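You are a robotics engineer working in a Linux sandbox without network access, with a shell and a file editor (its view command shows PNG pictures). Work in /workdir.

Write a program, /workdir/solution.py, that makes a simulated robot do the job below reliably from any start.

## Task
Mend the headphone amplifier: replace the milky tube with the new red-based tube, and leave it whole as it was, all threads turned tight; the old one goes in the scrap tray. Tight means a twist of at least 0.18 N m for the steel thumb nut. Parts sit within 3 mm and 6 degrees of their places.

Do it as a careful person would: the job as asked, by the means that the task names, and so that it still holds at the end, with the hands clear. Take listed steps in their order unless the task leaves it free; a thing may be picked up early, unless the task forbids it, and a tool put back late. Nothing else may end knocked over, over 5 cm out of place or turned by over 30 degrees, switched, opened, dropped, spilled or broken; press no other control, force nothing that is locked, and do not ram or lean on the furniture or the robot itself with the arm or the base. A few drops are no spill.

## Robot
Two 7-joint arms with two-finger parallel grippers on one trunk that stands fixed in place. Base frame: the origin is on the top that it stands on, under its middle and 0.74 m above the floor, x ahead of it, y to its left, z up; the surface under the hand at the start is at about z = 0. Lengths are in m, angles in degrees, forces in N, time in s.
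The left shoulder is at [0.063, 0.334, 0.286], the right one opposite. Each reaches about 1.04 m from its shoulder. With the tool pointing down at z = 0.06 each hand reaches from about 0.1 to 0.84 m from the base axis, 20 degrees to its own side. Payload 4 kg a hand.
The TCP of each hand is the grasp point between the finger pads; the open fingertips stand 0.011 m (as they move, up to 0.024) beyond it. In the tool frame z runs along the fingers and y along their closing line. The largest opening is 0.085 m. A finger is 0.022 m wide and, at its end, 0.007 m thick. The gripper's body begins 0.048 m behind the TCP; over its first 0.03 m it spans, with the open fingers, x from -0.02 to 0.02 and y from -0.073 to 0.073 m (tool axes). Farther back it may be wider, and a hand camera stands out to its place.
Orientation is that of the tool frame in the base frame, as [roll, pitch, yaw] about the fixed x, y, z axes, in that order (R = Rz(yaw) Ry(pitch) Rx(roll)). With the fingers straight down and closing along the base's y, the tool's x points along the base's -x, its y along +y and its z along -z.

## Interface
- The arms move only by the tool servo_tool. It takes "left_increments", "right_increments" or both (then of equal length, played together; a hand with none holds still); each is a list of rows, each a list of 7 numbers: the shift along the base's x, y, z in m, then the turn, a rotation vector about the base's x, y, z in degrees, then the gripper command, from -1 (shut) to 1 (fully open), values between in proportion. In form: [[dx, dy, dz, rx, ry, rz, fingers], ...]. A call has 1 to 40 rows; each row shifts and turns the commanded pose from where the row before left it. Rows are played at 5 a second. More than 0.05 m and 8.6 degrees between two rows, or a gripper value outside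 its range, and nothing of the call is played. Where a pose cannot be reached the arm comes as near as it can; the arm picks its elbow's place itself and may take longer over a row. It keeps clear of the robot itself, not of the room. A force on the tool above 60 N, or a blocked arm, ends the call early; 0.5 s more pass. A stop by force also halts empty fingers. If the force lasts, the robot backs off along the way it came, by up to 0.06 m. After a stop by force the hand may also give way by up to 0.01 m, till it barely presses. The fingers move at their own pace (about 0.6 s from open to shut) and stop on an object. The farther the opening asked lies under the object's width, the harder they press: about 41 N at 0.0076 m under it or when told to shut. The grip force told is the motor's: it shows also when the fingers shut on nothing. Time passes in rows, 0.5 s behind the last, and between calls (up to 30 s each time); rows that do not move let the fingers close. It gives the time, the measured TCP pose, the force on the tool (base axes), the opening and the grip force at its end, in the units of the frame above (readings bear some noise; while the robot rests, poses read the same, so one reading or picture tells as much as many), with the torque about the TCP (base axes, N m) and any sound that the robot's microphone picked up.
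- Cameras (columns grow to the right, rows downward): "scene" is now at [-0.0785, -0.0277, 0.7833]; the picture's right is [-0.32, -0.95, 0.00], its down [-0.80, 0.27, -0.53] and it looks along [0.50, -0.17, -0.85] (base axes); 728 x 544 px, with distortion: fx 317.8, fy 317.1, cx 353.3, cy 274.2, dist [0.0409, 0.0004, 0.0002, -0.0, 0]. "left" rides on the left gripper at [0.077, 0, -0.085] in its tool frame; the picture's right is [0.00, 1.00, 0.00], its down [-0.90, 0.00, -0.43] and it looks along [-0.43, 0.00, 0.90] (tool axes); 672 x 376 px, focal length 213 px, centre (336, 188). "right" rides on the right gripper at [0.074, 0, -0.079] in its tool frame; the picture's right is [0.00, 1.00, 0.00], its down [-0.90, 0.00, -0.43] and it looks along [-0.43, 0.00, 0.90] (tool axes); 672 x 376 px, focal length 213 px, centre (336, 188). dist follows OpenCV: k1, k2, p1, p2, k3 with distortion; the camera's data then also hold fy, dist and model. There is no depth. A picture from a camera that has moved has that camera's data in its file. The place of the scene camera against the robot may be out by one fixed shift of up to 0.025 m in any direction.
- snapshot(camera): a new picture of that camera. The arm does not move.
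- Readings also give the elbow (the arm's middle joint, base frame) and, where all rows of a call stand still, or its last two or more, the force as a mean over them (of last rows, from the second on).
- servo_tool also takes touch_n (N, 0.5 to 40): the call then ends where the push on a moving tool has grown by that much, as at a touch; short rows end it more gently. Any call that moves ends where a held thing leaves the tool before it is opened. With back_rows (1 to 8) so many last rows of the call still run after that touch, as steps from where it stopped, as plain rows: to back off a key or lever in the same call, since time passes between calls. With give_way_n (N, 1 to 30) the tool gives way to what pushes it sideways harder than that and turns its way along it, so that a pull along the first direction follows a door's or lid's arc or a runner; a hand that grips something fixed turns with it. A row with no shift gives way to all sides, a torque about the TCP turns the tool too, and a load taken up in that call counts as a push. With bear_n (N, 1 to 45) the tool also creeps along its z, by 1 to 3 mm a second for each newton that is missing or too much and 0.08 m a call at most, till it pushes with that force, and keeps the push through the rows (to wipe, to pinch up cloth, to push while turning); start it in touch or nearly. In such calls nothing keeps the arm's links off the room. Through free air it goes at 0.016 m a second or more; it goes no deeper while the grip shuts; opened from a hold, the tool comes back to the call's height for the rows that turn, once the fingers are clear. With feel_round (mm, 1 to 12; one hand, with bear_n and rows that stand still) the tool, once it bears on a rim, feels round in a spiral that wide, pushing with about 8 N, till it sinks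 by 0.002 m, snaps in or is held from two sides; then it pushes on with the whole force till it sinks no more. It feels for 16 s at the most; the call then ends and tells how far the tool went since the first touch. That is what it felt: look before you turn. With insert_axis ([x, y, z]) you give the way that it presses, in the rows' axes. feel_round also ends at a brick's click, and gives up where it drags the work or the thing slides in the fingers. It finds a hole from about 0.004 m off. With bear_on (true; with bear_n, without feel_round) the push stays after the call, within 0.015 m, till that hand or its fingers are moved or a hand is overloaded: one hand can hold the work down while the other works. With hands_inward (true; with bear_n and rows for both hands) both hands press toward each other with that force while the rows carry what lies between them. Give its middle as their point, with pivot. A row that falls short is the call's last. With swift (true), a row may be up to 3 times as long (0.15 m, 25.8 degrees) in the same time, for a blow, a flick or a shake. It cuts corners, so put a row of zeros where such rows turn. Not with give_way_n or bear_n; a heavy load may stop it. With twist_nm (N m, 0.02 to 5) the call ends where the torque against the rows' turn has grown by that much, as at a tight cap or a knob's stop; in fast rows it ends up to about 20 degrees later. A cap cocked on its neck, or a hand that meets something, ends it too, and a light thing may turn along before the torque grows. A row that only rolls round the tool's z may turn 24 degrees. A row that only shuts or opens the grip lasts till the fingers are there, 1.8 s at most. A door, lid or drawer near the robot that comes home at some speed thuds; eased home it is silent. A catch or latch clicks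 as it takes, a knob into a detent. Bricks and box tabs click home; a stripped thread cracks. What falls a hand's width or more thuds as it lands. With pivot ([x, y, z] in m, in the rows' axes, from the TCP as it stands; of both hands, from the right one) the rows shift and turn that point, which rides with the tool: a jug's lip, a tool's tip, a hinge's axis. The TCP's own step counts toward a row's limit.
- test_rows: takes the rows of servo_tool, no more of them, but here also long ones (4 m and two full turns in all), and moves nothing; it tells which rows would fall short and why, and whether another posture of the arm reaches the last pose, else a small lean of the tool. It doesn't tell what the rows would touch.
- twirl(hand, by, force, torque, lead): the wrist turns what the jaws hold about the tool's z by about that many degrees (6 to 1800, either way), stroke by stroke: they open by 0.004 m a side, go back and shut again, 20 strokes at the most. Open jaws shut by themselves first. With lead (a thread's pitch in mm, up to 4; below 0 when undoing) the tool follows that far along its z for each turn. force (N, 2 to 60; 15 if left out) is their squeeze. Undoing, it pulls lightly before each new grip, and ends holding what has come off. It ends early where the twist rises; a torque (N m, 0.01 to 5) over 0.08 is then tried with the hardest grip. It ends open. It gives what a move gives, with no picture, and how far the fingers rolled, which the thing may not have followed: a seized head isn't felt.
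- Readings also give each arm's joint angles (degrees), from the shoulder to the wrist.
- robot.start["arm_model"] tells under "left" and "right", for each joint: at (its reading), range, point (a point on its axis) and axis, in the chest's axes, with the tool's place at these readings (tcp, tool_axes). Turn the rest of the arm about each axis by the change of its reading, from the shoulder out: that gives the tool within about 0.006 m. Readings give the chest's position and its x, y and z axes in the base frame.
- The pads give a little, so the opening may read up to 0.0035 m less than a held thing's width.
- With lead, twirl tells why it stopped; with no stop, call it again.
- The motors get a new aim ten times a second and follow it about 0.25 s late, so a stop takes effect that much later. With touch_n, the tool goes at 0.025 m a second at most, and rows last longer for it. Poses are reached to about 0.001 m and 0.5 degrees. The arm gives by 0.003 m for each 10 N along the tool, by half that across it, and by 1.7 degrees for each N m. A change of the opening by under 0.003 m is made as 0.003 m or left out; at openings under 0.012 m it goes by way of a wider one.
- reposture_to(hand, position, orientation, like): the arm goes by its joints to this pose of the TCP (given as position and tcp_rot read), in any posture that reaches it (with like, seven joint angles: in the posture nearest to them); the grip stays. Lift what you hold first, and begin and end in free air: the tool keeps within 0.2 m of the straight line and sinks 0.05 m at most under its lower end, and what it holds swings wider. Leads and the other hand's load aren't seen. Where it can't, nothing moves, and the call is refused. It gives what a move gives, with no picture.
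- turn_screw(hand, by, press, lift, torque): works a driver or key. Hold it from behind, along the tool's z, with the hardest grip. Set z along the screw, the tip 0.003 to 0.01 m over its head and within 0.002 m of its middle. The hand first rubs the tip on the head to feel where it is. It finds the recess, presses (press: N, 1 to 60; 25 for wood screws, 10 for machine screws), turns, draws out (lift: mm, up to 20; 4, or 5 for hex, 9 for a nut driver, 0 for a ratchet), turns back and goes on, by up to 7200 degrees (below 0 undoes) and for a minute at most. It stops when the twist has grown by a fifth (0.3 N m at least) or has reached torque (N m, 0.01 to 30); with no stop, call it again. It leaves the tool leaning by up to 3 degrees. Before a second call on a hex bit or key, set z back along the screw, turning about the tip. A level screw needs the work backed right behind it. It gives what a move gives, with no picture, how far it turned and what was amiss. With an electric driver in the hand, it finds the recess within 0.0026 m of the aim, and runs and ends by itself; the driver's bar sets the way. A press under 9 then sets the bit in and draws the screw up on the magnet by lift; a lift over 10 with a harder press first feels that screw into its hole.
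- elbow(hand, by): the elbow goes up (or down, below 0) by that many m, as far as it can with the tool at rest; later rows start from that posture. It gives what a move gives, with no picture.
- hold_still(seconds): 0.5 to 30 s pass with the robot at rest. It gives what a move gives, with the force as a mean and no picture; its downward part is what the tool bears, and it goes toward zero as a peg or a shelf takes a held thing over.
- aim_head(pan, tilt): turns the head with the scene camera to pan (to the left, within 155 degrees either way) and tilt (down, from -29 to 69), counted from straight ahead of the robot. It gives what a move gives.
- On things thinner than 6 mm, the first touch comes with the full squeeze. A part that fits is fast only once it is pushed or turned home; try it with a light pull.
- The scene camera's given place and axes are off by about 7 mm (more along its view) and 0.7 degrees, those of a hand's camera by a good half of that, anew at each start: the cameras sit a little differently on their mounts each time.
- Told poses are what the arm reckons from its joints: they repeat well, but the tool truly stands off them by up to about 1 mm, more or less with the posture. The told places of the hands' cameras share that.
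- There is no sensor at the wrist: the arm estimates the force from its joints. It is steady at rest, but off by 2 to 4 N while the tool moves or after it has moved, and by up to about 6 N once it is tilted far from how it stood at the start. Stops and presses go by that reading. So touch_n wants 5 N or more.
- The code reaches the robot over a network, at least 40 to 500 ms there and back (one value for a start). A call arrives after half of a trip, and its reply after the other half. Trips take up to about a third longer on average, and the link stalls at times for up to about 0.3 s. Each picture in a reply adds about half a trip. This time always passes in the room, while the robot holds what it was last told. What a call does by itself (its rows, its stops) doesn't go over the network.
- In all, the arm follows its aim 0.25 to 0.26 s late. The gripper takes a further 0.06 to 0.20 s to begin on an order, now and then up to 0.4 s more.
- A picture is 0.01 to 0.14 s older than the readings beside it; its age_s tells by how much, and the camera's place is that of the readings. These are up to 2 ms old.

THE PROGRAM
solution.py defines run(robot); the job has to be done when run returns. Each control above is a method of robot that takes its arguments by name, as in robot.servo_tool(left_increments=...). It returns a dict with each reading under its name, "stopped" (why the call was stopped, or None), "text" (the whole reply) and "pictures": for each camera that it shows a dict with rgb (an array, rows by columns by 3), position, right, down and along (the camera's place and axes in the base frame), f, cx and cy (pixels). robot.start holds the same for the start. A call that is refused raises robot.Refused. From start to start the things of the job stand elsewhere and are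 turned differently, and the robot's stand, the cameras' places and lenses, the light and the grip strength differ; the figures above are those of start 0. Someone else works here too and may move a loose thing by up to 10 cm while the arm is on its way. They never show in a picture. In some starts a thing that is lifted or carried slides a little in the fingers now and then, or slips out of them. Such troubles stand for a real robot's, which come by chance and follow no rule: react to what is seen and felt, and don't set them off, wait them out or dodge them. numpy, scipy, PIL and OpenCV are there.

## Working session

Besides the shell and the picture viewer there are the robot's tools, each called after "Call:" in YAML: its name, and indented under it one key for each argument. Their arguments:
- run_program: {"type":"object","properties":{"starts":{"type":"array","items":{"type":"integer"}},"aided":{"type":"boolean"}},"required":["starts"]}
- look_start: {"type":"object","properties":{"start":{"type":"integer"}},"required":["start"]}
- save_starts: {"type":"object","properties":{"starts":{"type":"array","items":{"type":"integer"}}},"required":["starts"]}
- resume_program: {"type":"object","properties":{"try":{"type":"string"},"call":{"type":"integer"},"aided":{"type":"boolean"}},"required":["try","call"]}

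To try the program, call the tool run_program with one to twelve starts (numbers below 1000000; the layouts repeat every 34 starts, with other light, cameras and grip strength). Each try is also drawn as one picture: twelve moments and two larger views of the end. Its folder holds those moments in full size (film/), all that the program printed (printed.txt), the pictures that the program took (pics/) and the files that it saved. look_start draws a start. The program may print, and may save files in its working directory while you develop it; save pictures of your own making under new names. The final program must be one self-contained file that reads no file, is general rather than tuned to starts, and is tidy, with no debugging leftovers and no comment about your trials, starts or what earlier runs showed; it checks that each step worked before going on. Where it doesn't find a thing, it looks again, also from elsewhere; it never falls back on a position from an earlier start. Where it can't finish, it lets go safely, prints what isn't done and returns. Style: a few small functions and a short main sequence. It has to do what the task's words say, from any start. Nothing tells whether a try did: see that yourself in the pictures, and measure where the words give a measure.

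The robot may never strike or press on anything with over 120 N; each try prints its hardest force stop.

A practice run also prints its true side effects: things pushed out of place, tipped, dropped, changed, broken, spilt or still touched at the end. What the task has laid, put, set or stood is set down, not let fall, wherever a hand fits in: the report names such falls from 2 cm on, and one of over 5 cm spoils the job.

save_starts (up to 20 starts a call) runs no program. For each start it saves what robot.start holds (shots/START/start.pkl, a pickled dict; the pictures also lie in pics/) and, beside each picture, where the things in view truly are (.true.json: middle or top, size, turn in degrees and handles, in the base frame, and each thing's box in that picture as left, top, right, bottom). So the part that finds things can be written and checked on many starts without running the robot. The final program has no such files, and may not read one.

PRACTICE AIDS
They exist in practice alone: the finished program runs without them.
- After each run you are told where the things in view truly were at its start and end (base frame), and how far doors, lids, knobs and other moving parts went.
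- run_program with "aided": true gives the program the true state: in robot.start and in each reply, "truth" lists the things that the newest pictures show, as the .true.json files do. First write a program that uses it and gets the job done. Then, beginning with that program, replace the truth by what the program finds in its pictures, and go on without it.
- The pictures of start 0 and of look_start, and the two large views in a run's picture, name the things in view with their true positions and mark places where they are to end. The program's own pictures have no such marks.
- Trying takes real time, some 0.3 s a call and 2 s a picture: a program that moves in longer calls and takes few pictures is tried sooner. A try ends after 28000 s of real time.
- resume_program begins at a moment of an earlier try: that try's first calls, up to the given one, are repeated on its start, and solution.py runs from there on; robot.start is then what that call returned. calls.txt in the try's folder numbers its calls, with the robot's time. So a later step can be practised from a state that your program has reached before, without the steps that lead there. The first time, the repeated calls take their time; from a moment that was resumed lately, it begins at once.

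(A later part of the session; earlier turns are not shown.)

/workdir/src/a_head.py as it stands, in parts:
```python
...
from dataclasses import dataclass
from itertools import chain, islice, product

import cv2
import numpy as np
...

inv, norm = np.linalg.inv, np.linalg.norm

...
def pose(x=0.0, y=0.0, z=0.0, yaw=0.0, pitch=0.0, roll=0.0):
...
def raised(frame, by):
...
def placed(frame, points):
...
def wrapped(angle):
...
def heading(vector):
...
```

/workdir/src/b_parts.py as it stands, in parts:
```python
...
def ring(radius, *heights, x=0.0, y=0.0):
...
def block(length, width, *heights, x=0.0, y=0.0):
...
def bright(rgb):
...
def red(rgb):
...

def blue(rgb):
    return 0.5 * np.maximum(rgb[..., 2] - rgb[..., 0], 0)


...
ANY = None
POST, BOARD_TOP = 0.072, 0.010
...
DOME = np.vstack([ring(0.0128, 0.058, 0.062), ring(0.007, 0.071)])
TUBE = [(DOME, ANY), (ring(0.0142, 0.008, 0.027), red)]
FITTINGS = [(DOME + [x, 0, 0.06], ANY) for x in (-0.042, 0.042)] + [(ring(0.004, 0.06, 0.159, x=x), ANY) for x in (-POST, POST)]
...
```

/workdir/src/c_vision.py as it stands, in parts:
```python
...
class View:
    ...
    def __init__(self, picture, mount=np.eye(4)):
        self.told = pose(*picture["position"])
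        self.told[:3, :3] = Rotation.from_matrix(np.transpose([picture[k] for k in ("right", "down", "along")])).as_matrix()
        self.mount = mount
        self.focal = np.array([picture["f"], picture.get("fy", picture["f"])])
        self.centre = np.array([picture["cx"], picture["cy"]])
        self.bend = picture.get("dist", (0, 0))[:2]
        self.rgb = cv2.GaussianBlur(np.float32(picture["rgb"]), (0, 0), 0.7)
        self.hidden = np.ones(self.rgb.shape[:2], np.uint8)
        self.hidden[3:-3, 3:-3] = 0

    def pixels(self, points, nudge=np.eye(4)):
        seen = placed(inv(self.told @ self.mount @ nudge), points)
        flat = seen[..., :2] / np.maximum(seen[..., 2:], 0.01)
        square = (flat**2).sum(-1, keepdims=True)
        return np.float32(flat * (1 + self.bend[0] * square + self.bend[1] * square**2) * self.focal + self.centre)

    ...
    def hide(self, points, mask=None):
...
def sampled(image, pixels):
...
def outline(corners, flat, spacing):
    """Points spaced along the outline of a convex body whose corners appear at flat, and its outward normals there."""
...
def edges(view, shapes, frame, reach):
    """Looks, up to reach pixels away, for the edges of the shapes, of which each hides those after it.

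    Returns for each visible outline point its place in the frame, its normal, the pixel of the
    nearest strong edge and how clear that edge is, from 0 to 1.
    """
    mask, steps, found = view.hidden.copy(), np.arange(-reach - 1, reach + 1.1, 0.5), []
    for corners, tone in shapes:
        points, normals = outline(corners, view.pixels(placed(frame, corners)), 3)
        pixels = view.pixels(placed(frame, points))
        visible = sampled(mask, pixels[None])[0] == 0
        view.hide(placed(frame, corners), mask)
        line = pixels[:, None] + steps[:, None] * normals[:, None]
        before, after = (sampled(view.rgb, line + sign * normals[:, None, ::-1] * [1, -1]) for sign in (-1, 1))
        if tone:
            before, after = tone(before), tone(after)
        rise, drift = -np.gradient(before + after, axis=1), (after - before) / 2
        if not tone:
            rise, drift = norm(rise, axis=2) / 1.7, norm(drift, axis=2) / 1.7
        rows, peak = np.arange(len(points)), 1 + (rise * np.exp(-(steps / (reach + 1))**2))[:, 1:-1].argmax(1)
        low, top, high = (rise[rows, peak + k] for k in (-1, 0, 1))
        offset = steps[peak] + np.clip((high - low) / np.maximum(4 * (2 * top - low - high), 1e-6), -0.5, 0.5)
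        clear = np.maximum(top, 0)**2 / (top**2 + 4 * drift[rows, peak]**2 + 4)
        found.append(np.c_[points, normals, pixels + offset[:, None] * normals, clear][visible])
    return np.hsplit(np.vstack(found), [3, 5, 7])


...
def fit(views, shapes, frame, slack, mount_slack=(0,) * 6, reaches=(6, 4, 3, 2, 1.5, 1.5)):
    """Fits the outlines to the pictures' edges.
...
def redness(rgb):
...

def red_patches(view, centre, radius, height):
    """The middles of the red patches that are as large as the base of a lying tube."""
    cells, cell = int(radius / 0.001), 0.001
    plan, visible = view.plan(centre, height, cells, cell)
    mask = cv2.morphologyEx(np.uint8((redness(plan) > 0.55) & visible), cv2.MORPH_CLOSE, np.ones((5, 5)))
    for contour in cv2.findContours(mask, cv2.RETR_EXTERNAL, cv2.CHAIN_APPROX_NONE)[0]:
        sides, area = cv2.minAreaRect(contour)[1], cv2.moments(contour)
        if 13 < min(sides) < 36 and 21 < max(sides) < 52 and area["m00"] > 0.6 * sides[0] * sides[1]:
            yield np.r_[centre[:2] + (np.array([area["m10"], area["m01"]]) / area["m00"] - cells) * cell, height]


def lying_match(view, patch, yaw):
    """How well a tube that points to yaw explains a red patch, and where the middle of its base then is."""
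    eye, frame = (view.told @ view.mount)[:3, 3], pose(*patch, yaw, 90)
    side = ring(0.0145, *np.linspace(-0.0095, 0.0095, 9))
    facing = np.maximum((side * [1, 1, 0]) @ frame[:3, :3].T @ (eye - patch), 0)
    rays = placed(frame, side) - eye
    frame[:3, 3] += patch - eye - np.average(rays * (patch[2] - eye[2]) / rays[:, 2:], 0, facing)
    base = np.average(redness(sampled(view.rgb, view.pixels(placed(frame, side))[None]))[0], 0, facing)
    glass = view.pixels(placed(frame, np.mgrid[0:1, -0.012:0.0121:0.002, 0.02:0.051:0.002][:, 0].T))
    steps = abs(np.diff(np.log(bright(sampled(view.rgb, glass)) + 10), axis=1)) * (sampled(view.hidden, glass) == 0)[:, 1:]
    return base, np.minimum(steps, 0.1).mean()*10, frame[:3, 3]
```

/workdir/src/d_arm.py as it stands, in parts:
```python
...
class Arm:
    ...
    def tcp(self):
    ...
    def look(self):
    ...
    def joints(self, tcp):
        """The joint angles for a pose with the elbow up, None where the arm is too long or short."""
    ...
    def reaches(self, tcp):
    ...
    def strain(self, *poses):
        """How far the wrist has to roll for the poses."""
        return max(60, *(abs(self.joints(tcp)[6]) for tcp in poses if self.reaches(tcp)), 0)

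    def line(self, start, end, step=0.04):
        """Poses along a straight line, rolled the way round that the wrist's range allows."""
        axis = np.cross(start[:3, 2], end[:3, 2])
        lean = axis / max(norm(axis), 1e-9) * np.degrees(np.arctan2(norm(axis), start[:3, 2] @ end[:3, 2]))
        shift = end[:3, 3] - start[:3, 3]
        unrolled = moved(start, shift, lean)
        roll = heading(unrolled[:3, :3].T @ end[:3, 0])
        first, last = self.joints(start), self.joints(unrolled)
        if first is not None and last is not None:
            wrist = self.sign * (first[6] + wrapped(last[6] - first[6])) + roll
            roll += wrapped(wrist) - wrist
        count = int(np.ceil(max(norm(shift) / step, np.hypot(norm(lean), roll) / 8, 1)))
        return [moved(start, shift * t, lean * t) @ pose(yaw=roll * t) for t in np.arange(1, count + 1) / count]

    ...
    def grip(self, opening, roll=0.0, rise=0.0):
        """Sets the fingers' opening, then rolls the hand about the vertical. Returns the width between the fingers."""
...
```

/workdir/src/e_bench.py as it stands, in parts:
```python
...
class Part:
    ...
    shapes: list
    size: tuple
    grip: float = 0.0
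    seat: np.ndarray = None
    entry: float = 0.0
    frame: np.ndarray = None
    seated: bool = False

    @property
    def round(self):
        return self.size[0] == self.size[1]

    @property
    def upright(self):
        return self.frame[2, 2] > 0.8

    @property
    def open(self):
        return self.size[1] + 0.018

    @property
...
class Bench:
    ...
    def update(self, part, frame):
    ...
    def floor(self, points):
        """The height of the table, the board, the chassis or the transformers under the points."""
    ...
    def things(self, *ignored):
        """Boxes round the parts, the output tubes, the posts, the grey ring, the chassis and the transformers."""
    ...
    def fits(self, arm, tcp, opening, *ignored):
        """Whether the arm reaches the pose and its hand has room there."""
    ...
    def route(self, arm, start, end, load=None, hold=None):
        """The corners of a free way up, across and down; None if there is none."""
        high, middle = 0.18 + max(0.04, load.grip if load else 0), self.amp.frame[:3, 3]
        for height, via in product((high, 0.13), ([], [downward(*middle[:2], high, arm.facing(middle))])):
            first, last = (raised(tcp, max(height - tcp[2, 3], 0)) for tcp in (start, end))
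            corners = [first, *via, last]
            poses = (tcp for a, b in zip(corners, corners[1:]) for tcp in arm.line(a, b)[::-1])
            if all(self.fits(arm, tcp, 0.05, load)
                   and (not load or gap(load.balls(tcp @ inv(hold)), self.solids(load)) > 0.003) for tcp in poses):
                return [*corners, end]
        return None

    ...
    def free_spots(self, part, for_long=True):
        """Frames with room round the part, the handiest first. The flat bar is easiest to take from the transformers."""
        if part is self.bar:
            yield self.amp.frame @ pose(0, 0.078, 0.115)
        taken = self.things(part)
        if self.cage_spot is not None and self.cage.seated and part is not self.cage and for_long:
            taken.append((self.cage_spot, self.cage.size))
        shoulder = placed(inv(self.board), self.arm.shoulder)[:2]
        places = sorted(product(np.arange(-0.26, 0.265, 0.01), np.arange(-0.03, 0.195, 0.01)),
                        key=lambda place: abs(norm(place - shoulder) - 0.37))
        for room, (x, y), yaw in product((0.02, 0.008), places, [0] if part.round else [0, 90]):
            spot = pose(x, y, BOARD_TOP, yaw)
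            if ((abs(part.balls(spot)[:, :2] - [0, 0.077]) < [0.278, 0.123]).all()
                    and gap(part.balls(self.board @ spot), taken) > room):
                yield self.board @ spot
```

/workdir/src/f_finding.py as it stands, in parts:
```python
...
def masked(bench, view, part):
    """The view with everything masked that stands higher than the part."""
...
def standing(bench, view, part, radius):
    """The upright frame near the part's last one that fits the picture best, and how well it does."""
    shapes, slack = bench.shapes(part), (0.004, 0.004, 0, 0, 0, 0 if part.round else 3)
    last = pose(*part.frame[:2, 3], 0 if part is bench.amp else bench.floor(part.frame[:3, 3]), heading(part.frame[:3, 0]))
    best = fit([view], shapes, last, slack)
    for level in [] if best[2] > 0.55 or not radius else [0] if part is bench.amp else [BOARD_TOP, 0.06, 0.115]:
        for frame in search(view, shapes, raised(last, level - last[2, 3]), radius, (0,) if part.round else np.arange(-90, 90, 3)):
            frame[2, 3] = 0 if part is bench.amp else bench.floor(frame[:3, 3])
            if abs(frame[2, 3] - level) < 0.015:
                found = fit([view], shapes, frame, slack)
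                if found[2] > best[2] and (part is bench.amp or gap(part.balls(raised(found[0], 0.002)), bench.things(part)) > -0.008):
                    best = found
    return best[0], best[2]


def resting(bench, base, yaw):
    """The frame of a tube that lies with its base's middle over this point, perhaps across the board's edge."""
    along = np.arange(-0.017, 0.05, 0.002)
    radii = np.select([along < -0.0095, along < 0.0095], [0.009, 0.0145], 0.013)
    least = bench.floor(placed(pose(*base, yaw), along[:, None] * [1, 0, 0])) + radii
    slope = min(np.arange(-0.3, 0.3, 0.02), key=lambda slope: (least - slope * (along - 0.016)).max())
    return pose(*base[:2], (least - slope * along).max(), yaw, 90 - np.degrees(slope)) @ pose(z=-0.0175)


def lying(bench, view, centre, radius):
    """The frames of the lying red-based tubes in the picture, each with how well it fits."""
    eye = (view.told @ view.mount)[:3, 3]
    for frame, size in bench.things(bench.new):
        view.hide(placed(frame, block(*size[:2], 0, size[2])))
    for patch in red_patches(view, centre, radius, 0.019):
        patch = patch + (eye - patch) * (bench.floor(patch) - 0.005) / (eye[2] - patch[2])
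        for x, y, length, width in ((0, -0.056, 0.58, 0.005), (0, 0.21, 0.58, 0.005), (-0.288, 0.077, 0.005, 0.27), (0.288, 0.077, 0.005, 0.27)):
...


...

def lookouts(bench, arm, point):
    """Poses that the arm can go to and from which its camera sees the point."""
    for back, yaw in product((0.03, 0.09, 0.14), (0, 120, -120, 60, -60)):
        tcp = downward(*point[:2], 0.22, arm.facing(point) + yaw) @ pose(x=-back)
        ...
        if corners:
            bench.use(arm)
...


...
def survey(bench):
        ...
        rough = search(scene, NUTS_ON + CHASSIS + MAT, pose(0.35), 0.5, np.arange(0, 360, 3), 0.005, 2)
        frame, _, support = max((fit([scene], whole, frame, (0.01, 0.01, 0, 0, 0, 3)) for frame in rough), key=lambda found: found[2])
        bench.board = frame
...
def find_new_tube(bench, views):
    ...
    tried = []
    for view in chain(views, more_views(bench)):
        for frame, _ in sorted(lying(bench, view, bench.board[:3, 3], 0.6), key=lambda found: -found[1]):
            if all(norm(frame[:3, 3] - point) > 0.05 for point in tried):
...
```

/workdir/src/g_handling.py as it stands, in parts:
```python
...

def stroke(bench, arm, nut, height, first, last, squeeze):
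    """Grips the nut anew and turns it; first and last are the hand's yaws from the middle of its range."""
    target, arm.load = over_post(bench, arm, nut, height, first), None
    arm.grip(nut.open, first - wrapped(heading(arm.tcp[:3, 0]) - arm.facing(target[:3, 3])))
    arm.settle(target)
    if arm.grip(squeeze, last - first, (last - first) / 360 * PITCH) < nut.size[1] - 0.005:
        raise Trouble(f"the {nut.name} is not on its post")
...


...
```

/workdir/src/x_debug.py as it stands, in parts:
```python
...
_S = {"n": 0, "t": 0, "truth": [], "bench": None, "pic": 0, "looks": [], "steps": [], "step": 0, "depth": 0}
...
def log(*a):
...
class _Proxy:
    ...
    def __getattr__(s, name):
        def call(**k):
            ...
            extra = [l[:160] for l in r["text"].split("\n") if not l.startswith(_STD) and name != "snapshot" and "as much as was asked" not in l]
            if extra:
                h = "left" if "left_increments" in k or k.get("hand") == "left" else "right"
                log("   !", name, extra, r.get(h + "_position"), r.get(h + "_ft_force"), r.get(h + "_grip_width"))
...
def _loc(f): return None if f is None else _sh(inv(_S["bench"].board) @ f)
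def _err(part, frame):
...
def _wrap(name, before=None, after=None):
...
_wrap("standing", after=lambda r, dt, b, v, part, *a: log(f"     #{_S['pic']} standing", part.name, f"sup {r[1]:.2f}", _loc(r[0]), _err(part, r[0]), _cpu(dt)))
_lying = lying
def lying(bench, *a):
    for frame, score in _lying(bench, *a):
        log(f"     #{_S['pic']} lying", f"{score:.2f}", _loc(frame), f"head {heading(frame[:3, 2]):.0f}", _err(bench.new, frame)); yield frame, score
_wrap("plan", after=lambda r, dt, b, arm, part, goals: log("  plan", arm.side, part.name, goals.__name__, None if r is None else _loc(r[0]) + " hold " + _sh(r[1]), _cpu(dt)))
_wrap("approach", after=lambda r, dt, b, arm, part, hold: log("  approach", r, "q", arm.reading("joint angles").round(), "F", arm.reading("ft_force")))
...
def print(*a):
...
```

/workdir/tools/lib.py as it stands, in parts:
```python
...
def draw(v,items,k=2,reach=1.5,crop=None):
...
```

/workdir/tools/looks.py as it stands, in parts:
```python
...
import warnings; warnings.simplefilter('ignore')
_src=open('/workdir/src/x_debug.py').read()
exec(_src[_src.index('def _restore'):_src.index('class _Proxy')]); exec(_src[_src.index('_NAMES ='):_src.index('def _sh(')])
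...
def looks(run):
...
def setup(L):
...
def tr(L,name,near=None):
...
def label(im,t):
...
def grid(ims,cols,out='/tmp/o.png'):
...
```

View /tmp/o.png

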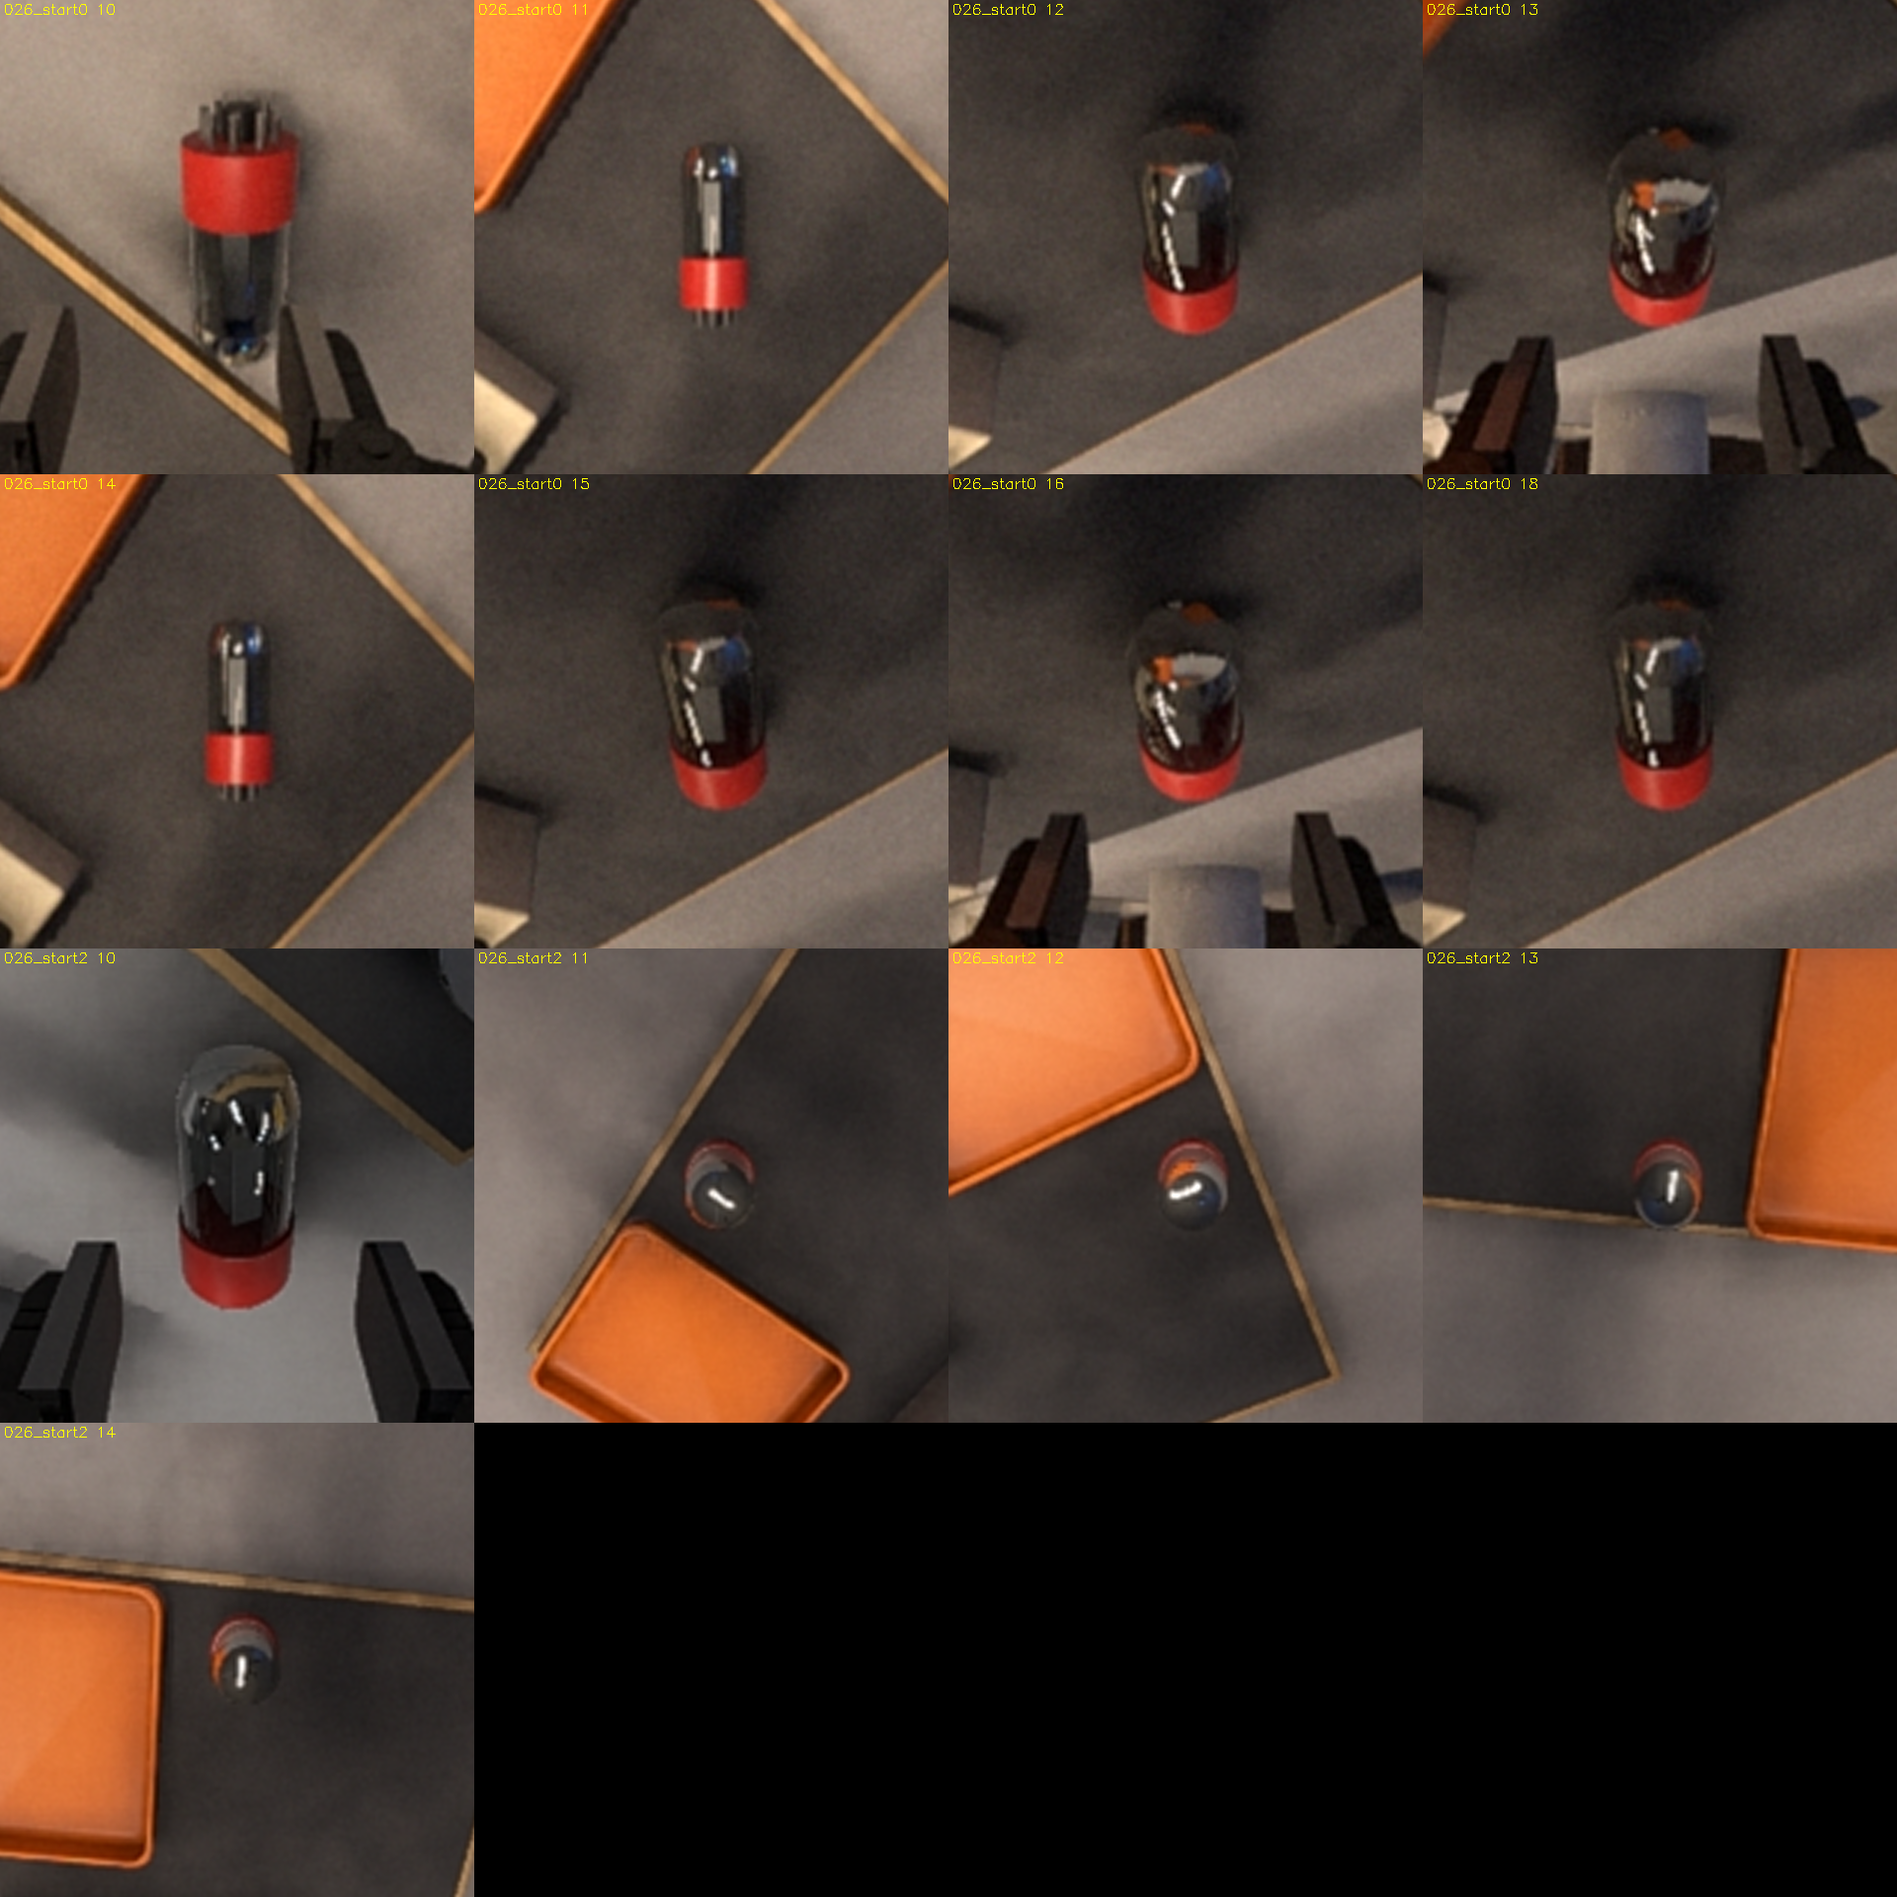

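```bash
cd /workdir && python3 - <<'EOF'
def sub(f,a,b):
    s=open(f).read(); assert s.count(a)==1,(f,a,s.count(a)); open(f,'w').write(s.replace(a,b))
def between(f,a,b,new):
    s=open(f).read(); i=s.index(a); j=s.index(b,i) if b else len(s); open(f,'w').write(s[:i]+new+s[j:])
sub('src/b_parts.py','''def blue(rgb):''','''def not_red(rgb):
    return -red(rgb)


def blue(rgb):''')
sub('src/b_parts.py','TUBE = [(DOME, ANY), (ring(0.0142, 0.008, 0.027), red)]','TUBE = [(ring(0.0142, 0.027), not_red), (ring(0.0142, 0.008, 0.027), red)]')
sub('src/c_vision.py','''    def pixels(self''','''    @property
    def eye(self):
        return (self.told @ self.mount)[:3, 3]

    def pixels(self''')
sub('src/c_vision.py','''    for corners, tone in shapes:
        points, normals = outline(corners, view''','''    for corners, tone in shapes:
        if np.ptp(corners[:, 2]) == 0 and placed(inv(frame), view.eye)[2] < corners[0, 2]:
            continue
        points, normals = outline(corners, view''')
between('src/c_vision.py','def red_patches(',None,'''def red_patches(view, centre, radius, height):
    """The middles of the red patches that are about as large as the base of a tube."""
    cells, cell = int(radius / 0.001), 0.001
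    plan, visible = view.plan(centre, height, cells, cell)
    mask = cv2.morphologyEx(np.uint8((redness(plan) > 0.55) & visible), cv2.MORPH_CLOSE, np.ones((5, 5)))
    for contour in cv2.findContours(mask, cv2.RETR_EXTERNAL, cv2.CHAIN_APPROX_NONE)[0]:
        sides, area = cv2.minAreaRect(contour)[1], cv2.moments(contour)
        if 7 < min(sides) < 38 and 20 < max(sides) < 52 and area["m00"] > 80:
            yield np.r_[centre[:2] + (np.array([area["m10"], area["m01"]]) / area["m00"] - cells) * cell, height]


def tube_match(view, patch, yaw, pitch):
    """Where the base's middle is if a tube turned this way makes the red patch, how red its base is and how glassy its bulb."""
    frame, side = pose(*patch, yaw, pitch), ring(0.0145, *np.linspace(-0.0095, 0.0095, 9))
    facing = np.maximum((side * [1, 1, 0]) @ frame[:3, :3].T @ (view.eye - patch), 1e-12)
    rays = placed(frame, side) - view.eye
    frame[:3, 3] += patch - view.eye - np.average(rays * (patch[2] - view.eye[2]) / rays[:, 2:], 0, facing)
    base = np.average(redness(sampled(view.rgb, view.pixels(placed(frame, side))[None]))[0], 0, facing)
    glass = view.pixels(placed(frame, np.mgrid[0:1, -0.012:0.0121:0.002, 0.02:0.051:0.002][:, 0].T))
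    steps = abs(np.diff(np.log(bright(sampled(view.rgb, glass)) + 10), axis=1)) * (sampled(view.hidden, glass) == 0)[:, 1:]
    return frame[:3, 3], base, 10 * np.minimum(steps, 0.1).mean()
''')
between('src/f_finding.py','def lying(','def lookouts(','''def refit_tube(bench, view, frame):
    """The frame near this one, standing or lying like it, that fits the picture best, and how well it does."""
    if frame[2, 2] > 0.8:
        return fit([view], TUBE, pose(*frame[:2, 3], bench.floor(frame[:3, 3])), (0.004, 0.004, 0, 0, 0, 0))[::2]
    frame = resting(bench, placed(frame, np.array([0, 0, 0.0175])), heading(frame[:3, 2]))
    return fit([view], TUBE, frame, (0, 0.004, 0.004, 6, 0, 0))[::2]


def tubes(bench, view, centre, radius):
    """The frames of the red-based tubes in the picture, each with how well it fits."""
    for x, y, length, width in ((0, -0.056, 0.58, 0.005), (0, 0.21, 0.58, 0.005), (-0.288, 0.077, 0.005, 0.27), (0.288, 0.077, 0.005, 0.27)):
        view.hide(placed(bench.board, block(length, width, 0, BOARD_TOP, x=x, y=y)), view.busy)
    for patch in red_patches(view, centre, radius, 0.019):
        patch = patch + (view.eye - patch) * (bench.floor(patch) - 0.004) / (view.eye[2] - patch[2])
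        matches = {yaw: tube_match(view, patch, yaw, 90) for yaw in range(0, 360, 5)}
        yaw = max(matches, key=lambda yaw: matches[yaw][1] + 0.25 * matches[yaw][2])
        lying, support = refit_tube(bench, view, resting(bench, matches[yaw][0], yaw))
        yield max((lying, min(support, matches[yaw][2])), refit_tube(bench, view, pose(*tube_match(view, patch, 0, 0)[0])), key=last)


def locate(bench, arm, part, radius=0.13):
    """Looks for the part round its last place. Returns whether it was seen."""
    part = bench.amp if part.seated else part
    view = masked(bench, arm.look(), part)
    if part is not bench.new:
        frame, support = standing(bench, view, part, radius)
    else:
        frame, support = max([refit_tube(bench, view, part.frame), *tubes(bench, view, part.frame[:3, 3], radius)], key=last)
    if support > 0.3:
        bench.update(part, frame)
    return support > 0.3


''')
sub('src/f_finding.py','''for frame, _ in sorted(lying(bench, view, bench.board[:3, 3], 0.6), key=lambda found: -found[1]):''',
 '''for frame, size in bench.things(bench.new):
            view.hide(placed(frame, block(*size[:2], 0, size[2])))
        for frame, _ in sorted(tubes(bench, view, bench.board[:3, 3], 0.6), key=last, reverse=True):''')
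sub('src/f_finding.py','product((0.03, 0.09, 0.14), (0, 120, -120, 60, -60))','product((-0.04, 0.03, 0.1, 0.15), (0, 90, -90, 130, -130))')
sub('src/f_finding.py','key=lambda found: found[2])','key=last)')
sub('src/a_head.py','inv, norm = np.linalg.inv, np.linalg.norm','inv, norm, last = np.linalg.inv, np.linalg.norm, itemgetter(-1)')
sub('src/a_head.py','from itertools import chain, islice, product\n','from itertools import chain, islice, product\nfrom operator import itemgetter\n')
sub('src/c_vision.py','''        self.hidden[3:-3, 3:-3] = 0
''','''        self.hidden[3:-3, 3:-3] = 0
        self.busy = 0 * self.hidden
''')
sub('src/c_vision.py','(sampled(view.hidden, glass) == 0)[:, 1:]','(sampled(view.hidden | view.busy, glass) == 0)[:, 1:]')
# route, spots, plan
sub('src/e_bench.py','''            first, last = (raised(tcp, max(height - tcp[2, 3], 0)) for tcp in (start, end))
            corners = [first, *via, last]
            poses = (tcp for a, b in zip(corners, corners[1:]) for tcp in arm.line(a, b)[::-1])
            if all(''','''            up, over = (raised(tcp, max(height - tcp[2, 3], 0)) for tcp in (start, end))
            corners = [up, *via, over]
            poses = (tcp for a, b in zip(corners, corners[1:]) for tcp in arm.line(a, b)[::-1])
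            if (start[2, 3] > height or arm.reaches(up)) and all(''')
sub('src/e_bench.py','''        places = sorted(product(np.arange(-0.26, 0.265, 0.01), np.arange(-0.03, 0.195, 0.01)),
                        key=lambda place: abs(norm(place - shoulder) - 0.37))
''','''        places = [place for place in product(np.arange(-0.26, 0.265, 0.01), np.arange(-0.03, 0.195, 0.01))
                  if 0.25 < norm(place - shoulder) < 0.66]
        places.sort(key=lambda place: abs(norm(place - shoulder) - 0.37))
''')
sub('src/d_arm.py','''        """How far the wrist has to roll for the poses."""
        return max(60, *(abs(self.joints(tcp)[6]) for tcp in poses if self.reaches(tcp)), 0)''','''        """How far the wrist has to roll for the poses, and how far the fingers' closing line is off the level."""
        return max(max(abs(self.joints(tcp)[6]), 60) + 200 * abs(tcp[2, 1]) if self.reaches(tcp) else 0 for tcp in poses)''')
s=open('src/f_finding.py').read()
s=s.replace("    last = pose(*part.frame[:2, 3], 0 if","    before = pose(*part.frame[:2, 3], 0 if").replace("fit([view], shapes, last, slack)","fit([view], shapes, before, slack)").replace("raised(last, level - last[2, 3])","raised(before, level - before[2, 3])")
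open('src/f_finding.py','w').write(s)
s=open('src/d_arm.py').read()
s=s.replace("first, last = self.joints(start), self.joints(unrolled)","first, second = self.joints(start), self.joints(unrolled)").replace("first is not None and last is not None","first is not None and second is not None").replace("wrapped(last[6] - first[6])","wrapped(second[6] - first[6])")
open('src/d_arm.py','w').write(s)
s=open('src/g_handling.py').read()
s=s.replace("height, first, last, squeeze","height, start, end, squeeze").replace("first and last are","start and end are").replace("nut, height, first), None","nut, height, start), None").replace("arm.grip(nut.open, first -","arm.grip(nut.open, start -").replace("last - first, (last - first)","end - start, (end - start)")
open('src/g_handling.py','w').write(s)
between('src/x_debug.py','_lying = lying','_wrap("plan"','''_wrap("refit_tube", after=lambda r, dt, b, v, f: log(f"     #{_S['pic']} tube", f"{r[1]:.2f}", _loc(r[0]), _err(b.new, r[0])))
''')
sub('src/x_debug.py','''            if extra:
''','''            if extra and (name, extra[0][:70]) != _S.get("said") and name != "elbow":
                _S["said"] = name, extra[0][:70]
''')
EOF
grep -n "last" src/[b-h]*.py | grep -v '"""' | cut -c1-150
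cat > /tmp/v2.py <<'EOF'
exec(open('/workdir/tools/looks.py').read())
def e(b,fr,t):
    c=placed(fr,np.array([0,0,0.0355])); return f"{'S' if fr[2,2]>.8 else 'L%4d'%heading(fr[:3,2])} {((c-t['centre'])*1000).round(1)}"
for run in sys.argv[1:]:
    for L in looks(run):
        if L.state['parts']['new tube'][0] is None or not tr(L,'new tube'): continue
        b,arm,v=setup(L); t=tr(L,'new tube')
        if norm(placed(inv(arm.tcp),np.array(t['centre']))[:2])>0.15 or arm.load: continue
        v=masked(b,v,b.new); r=refit_tube(b,v,b.new.frame); out=[f'{r[1]:.2f} '+e(b,r[0],t)]
        _r=refit_tube; got=[]
        def refit_tube(*a):
            r=_r(*a); got.append(r); return r
        g=list(tubes(b,v,b.new.frame[:3,3],0.13)); refit_tube=_r
        print(run,L.n,'tilt',t['tilt'],out[0],'|',' | '.join(f'{s:.2f} '+e(b,f,t) for f,s in got),[round(x[1],2) for x in g])
EOF
python3 /tmp/v2.py 026_start0 026_start1 026_start2
```

```text
src/f_finding.py:57:        yield max((lying, min(support, matches[yaw][2])), refit_tube(bench, view, pose(*tube_match(view, patch, 0, 0)[0])), key=la
src/f_finding.py:67:        frame, support = max([refit_tube(bench, view, part.frame), *tubes(bench, view, part.frame[:3, 3], radius)], key=last)
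src/f_finding.py:108:        frame, _, support = max((fit([scene], whole, frame, (0.01, 0.01, 0, 0, 0, 3)) for frame in rough), key=last)
src/f_finding.py:151:        for frame, _ in sorted(tubes(bench, view, bench.board[:3, 3], 0.6), key=last, reverse=True):
026_start0 8 tilt 92 0.44 L -97 [ 0.9 -0.6  0.3] | 0.46 L-100 [-0.5 -0.1  0.2] | 0.01 S [-3.1  5.2 21.5] [np.float64(0.46)]
026_start0 9 tilt 92 0.53 L-101 [-1.  -0.3  0.2] | 0.52 L-103 [-1.5 -0.1  0.2] | 0.05 S [-5.6  8.9 21.5] [np.float64(0.52)]
026_start0 10 tilt 92 0.57 L-100 [-0.3 -0.3  0.2] | 0.57 L-100 [-0.2 -0.4  0.2] | 0.07 S [-5.5  7.8 21.5] [np.float64(0.57)]
026_start0 11 tilt 92 0.49 L  -4 [0.7 0.2 0.2] | 0.49 L  -5 [ 1.3 -0.   0.3] | 0.00 S [-28.8   4.   21.5] [np.float64(0.49)]
026_start0 12 tilt 92 0.44 L  -7 [ 1.1 -1.5  0.3] | 0.42 L  -4 [ 1.7 -0.3  0.4] | 0.12 S [-43.6   4.3  21.5] [np.float64(0.42)]
026_start0 13 tilt 92 0.35 L  -4 [ 2.4 -0.8  0.3] |  []
026_start0 14 tilt 92 0.48 L  -4 [1.3 0.4 0.4] | 0.49 L  -5 [1.2 0.2 0.2] | 0.00 S [-29.4   3.8  21.5] [np.float64(0.49)]
026_start0 15 tilt 92 0.40 L -10 [ 0.3 -2.4  0.3] | 0.39 L  -6 [ 2.1 -0.9  0.4] | 0.11 S [-43.2   5.2  21.5] [np.float64(0.39)]
026_start0 16 tilt 92 0.36 L  -6 [ 2.5 -1.1  0.3] |  []
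026_start0 17 tilt 92 0.50 L  -5 [ 1.6 -0.2  0.4] | 0.49 L  -5 [ 1.5 -0.1  0.2] | 0.00 S [-29.1   3.6  21.5] [np.float64(0.49)]
026_start0 18 tilt 92 0.42 L  -7 [ 0.6 -1.5  0.3] |  []
026_start0 19 tilt 92 0.48 L  -5 [ 2.2 -0.3  0.2] | 0.49 L  -4 [ 2.2 -0.5  0.3] | 0.00 S [-28.1   2.9  21.5] [np.float64(0.49)]
026_start0 20 tilt 92 0.40 L  -5 [ 1.6 -0.5  0.3] |  []
026_start0 21 tilt 92 0.48 L  -5 [ 0.9 -0.3  0.3] | 0.48 L  -5 [ 0.3 -0.1  0.3] | 0.00 S [-29.2   3.4  21.5] [np.float64(0.48)]
026_start0 22 tilt 92 0.43 L  -6 [ 1.5 -0.8  0.2] | 0.41 L  -6 [ 1.9 -0.8  0.4] | 0.11 S [-43.6   4.8  21.5] [np.float64(0.41)]
026_start0 23 tilt 92 0.37 L  -3 [ 3.1 -0.   0.3] |  []
026_start0 24 tilt 92 0.47 L  -4 [ 1.4 -0.1  0.4] | 0.49 L  -5 [ 1.2 -0.3  0.3] | 0.01 S [-29.3   3.6  21.5] [np.float64(0.49)]
026_start0 25 tilt 92 0.42 L  -8 [ 0.8 -1.8  0.3] |  []
026_start0 26 tilt 92 0.49 L  -4 [ 1.1 -0.4  0.3] | 0.50 L  -4 [1.2 0.  0.3] | 0.00 S [-29.    3.3  21.5] [np.float64(0.5)]
026_start0 27 tilt 92 0.42 L  -7 [ 1.2 -1.3  0.2] |  []
026_start0 28 tilt 92 0.49 L  -5 [ 1.4 -0.2  0.2] | 0.48 L  -5 [ 1.5 -0.   0.3] | 0.01 S [-28.7   3.5  21.5] [np.float64(0.48)]
026_start0 29 tilt 92 0.40 L  -8 [ 0.1 -1.5  0.3] |  []
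026_start0 30 tilt 92 0.48 L  -5 [ 1.1 -0.4  0.3] | 0.48 L  -5 [ 1.1 -0.2  0.3] | 0.01 S [-29.2   2.9  21.5] [np.float64(0.48)]
026_start1 8 tilt 92 0.48 L 128 [-1.2  1.4  0.3] | 0.47 L 129 [-1.3  1.2  0.2] | 0.00 S [ 4.3 -0.2 21.5] [np.float64(0.47)]
026_start1 9 tilt 92 0.53 L 128 [-0.6  1.7  0.2] | 0.55 L 130 [-1.   1.4  0.2] | 0.07 S [ 0.4 -9.2 21.5] [np.float64(0.55)]
026_start1 10 tilt 92 0.58 L 131 [-1.2  1.2  0.2] | 0.58 L 130 [-1.2  1.3  0.2] | 0.05 S [-2.  -9.6 21.5] [np.float64(0.58)]
026_start1 11 tilt 92 0.53 L -42 [-0.1 -1.6  0.2] | 0.53 L -43 [-0.1 -1.7  0.3] | 0.00 S [-23.2  16.3  21.5] [np.float64(0.53)]
026_start1 12 tilt 92 0.37 L -42 [ 1.8 -2.8  0.2] |  []
026_start2 8 tilt 92 0.62 L  43 [-0.5  1.   0.3] | 0.64 L  42 [-0.4  0.8  0.3] | 0.02 S [-12.1 -23.4  21.5] [np.float64(0.64)]
026_start2 9 tilt 92 0.42 L  44 [-1.   1.3  0.3] | 0.42 L  41 [-0.2  0.4  0.4] | 0.07 S [-29.2 -25.3  21.5] [np.float64(0.42)]
026_start2 10 tilt 92 0.43 L  41 [-0.3  0.1  0.3] | 0.43 L  40 [-0.1  0.1  0.5] | 0.07 S [-31.6 -28.   21.5] [np.float64(0.43)]
026_start2 11 tilt 0 0.11 S [-0.6 -0.7 -0.5] |  []
026_start2 12 tilt 0 0.09 S [ 0.2 -0.3 -0.5] |  []
026_start2 13 tilt 0 0.09 S [ 0.4 -0.2 -0.5] |  []
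026_start2 14 tilt 0 0.07 S [-0.1 -0.7 -0.5] |  []
```

```bash
cd /workdir && cat > /tmp/v3.py <<'EOF'
exec(open('/workdir/tools/looks.py').read())
D=[]
for run,ns in (('026_start0',(8,9,10,11,12,13,18)),('026_start1',(8,9,10,11,12)),('026_start2',(8,9,10,11))):
    for L in looks(run):
        if L.n in ns:
            b,arm,v=setup(L); D.append((L,b,masked(b,v,b.new)))
ims=[]
for L,b,v in D:
    fr,s=refit_tube(b,v,b.new.frame); im=draw(v,[(TUBE,fr)],5,crop=(placed(fr,np.array([0,0,0.02])),40)); ims.append(label(im,f'{L.run} {L.n} {s:.2f}'))
grid(ims,4)
for r in (0.0138,0.0142,0.0146):
  for z0,z1 in ((0.009,0.028),(0.0095,0.0275),(0.0085,0.0285),(0.01,0.027)):
    TUBE=[(ring(r,z1),not_red),(ring(r,z0,z1),red)]
    res=[refit_tube(b,v,b.new.frame) for L,b,v in D]
    al=[(placed(f,np.array([0,0,0.0355]))-tr(L,'new tube')['centre'])@f[:3,2]*1000 for (f,s),(L,b,v) in zip(res,D)]
    print(r,z0,z1,round(np.mean([s for f,s in res]),3),np.mean(al).round(2),np.std(al).round(2))
EOF
python3 /tmp/v3.py
```

```text
0.0138 0.009 0.028 0.439 0.17 1.53
0.0138 0.0095 0.0275 0.413 0.35 1.05
0.0138 0.0085 0.0285 0.451 -0.07 1.63
0.0138 0.01 0.027 0.392 0.47 1.53
0.0142 0.009 0.028 0.449 0.41 1.53
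0.0142 0.0095 0.0275 0.414 0.82 1.47
0.0142 0.0085 0.0285 0.449 0.18 1.62
0.0142 0.01 0.027 0.397 0.86 1.3
0.0146 0.009 0.028 0.417 0.57 1.61
0.0146 0.0095 0.0275 0.398 0.92 1.49
0.0146 0.0085 0.0285 0.422 0.34 1.69
0.0146 0.01 0.027 0.375 1.13 1.39
```

View /tmp/o.png

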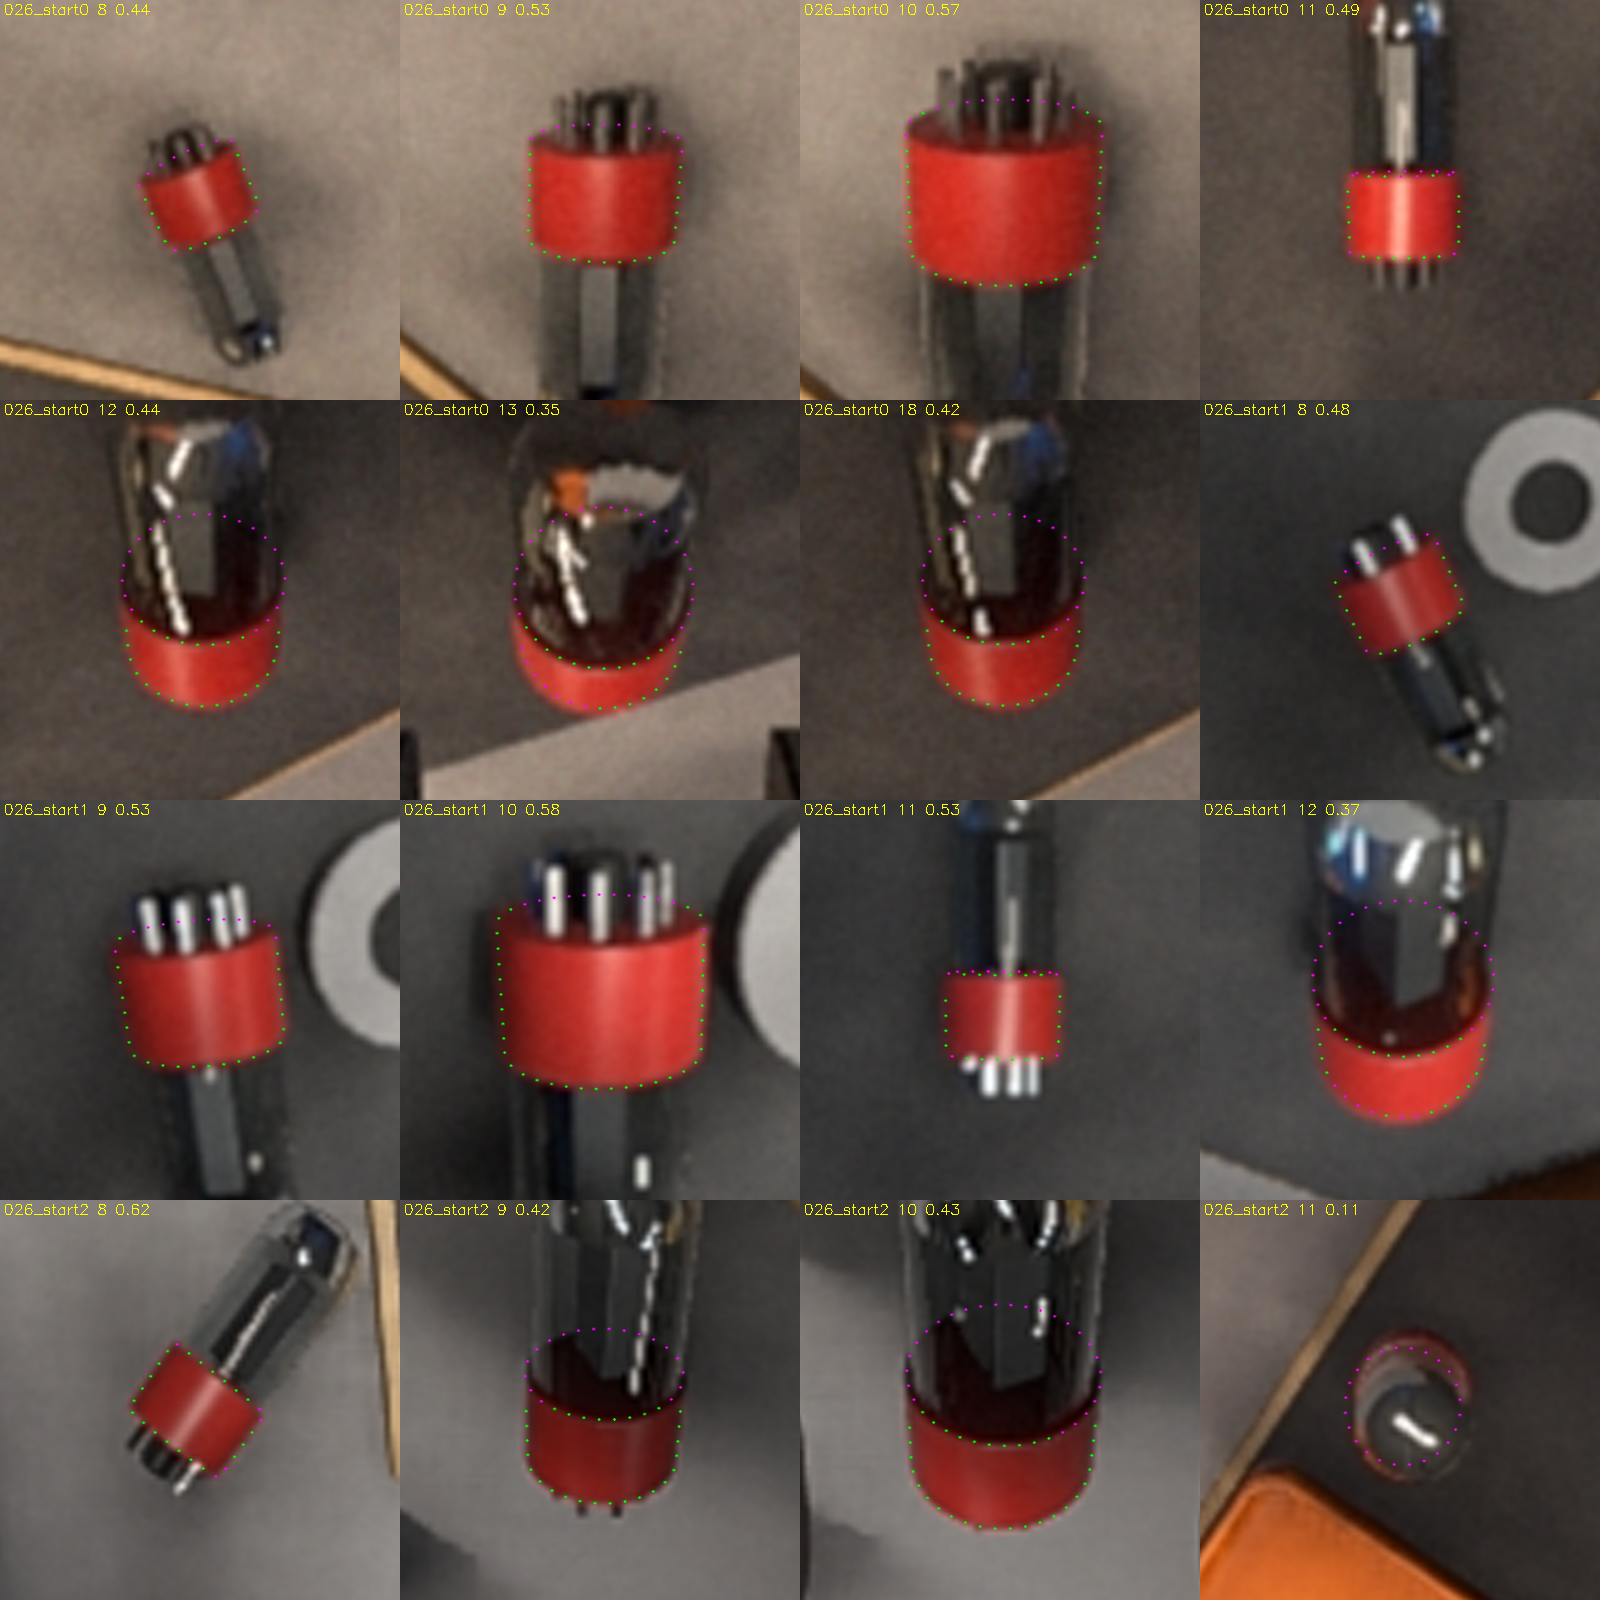

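```bash
cd /workdir && sed -i 's/TUBE = .*/TUBE = [(ring(0.014, 0.028), not_red), (ring(0.014, 0.009, 0.028), red)]/' src/b_parts.py && sed -i 's/0\.0175/0.0185/g; s/\[0.009, 0.0145\], 0.013/[0.009, 0.014], 0.013/' src/f_finding.py && sed -i 's/ring(0.0145, \*np/ring(0.014, *np/' src/c_vision.py && cat > /tmp/v4.py <<'EOF'
exec(open('/workdir/tools/looks.py').read())
for run,ns in (('026_start0',(12,13,18)),('026_start1',(12,))):
    for L in looks(run):
        if L.n in ns:
            b,arm,v=setup(L); v=masked(b,v,b.new)
            plan_,vis=v.plan(b.new.frame[:3,3],0.019,130,0.001)
            mask = cv2.morphologyEx(np.uint8((redness(plan_) > 0.55) & vis), cv2.MORPH_CLOSE, np.ones((5, 5)))
            print(L.n,[(np.round(cv2.minAreaRect(c)[1]),cv2.contourArea(c)) for c in cv2.findContours(mask, cv2.RETR_EXTERNAL, cv2.CHAIN_APPROX_NONE)[0]])
EOF
python3 /tmp/v4.py
```

```text
12 [(array([58., 28.]), 1151.0), (array([1., 0.]), 0.0), (array([30., 50.]), 970.5)]
13 [(array([60., 57.]), 1742.0), (array([0., 0.]), 0.0), (array([0., 0.]), 0.0), (array([ 9., 68.]), 311.0), (array([32., 88.]), 1605.0)]
18 [(array([59., 28.]), 1155.5), (array([0., 0.]), 0.0), (array([30., 53.]), 999.5)]
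12 [(array([30., 53.]), 1241.5)]
```

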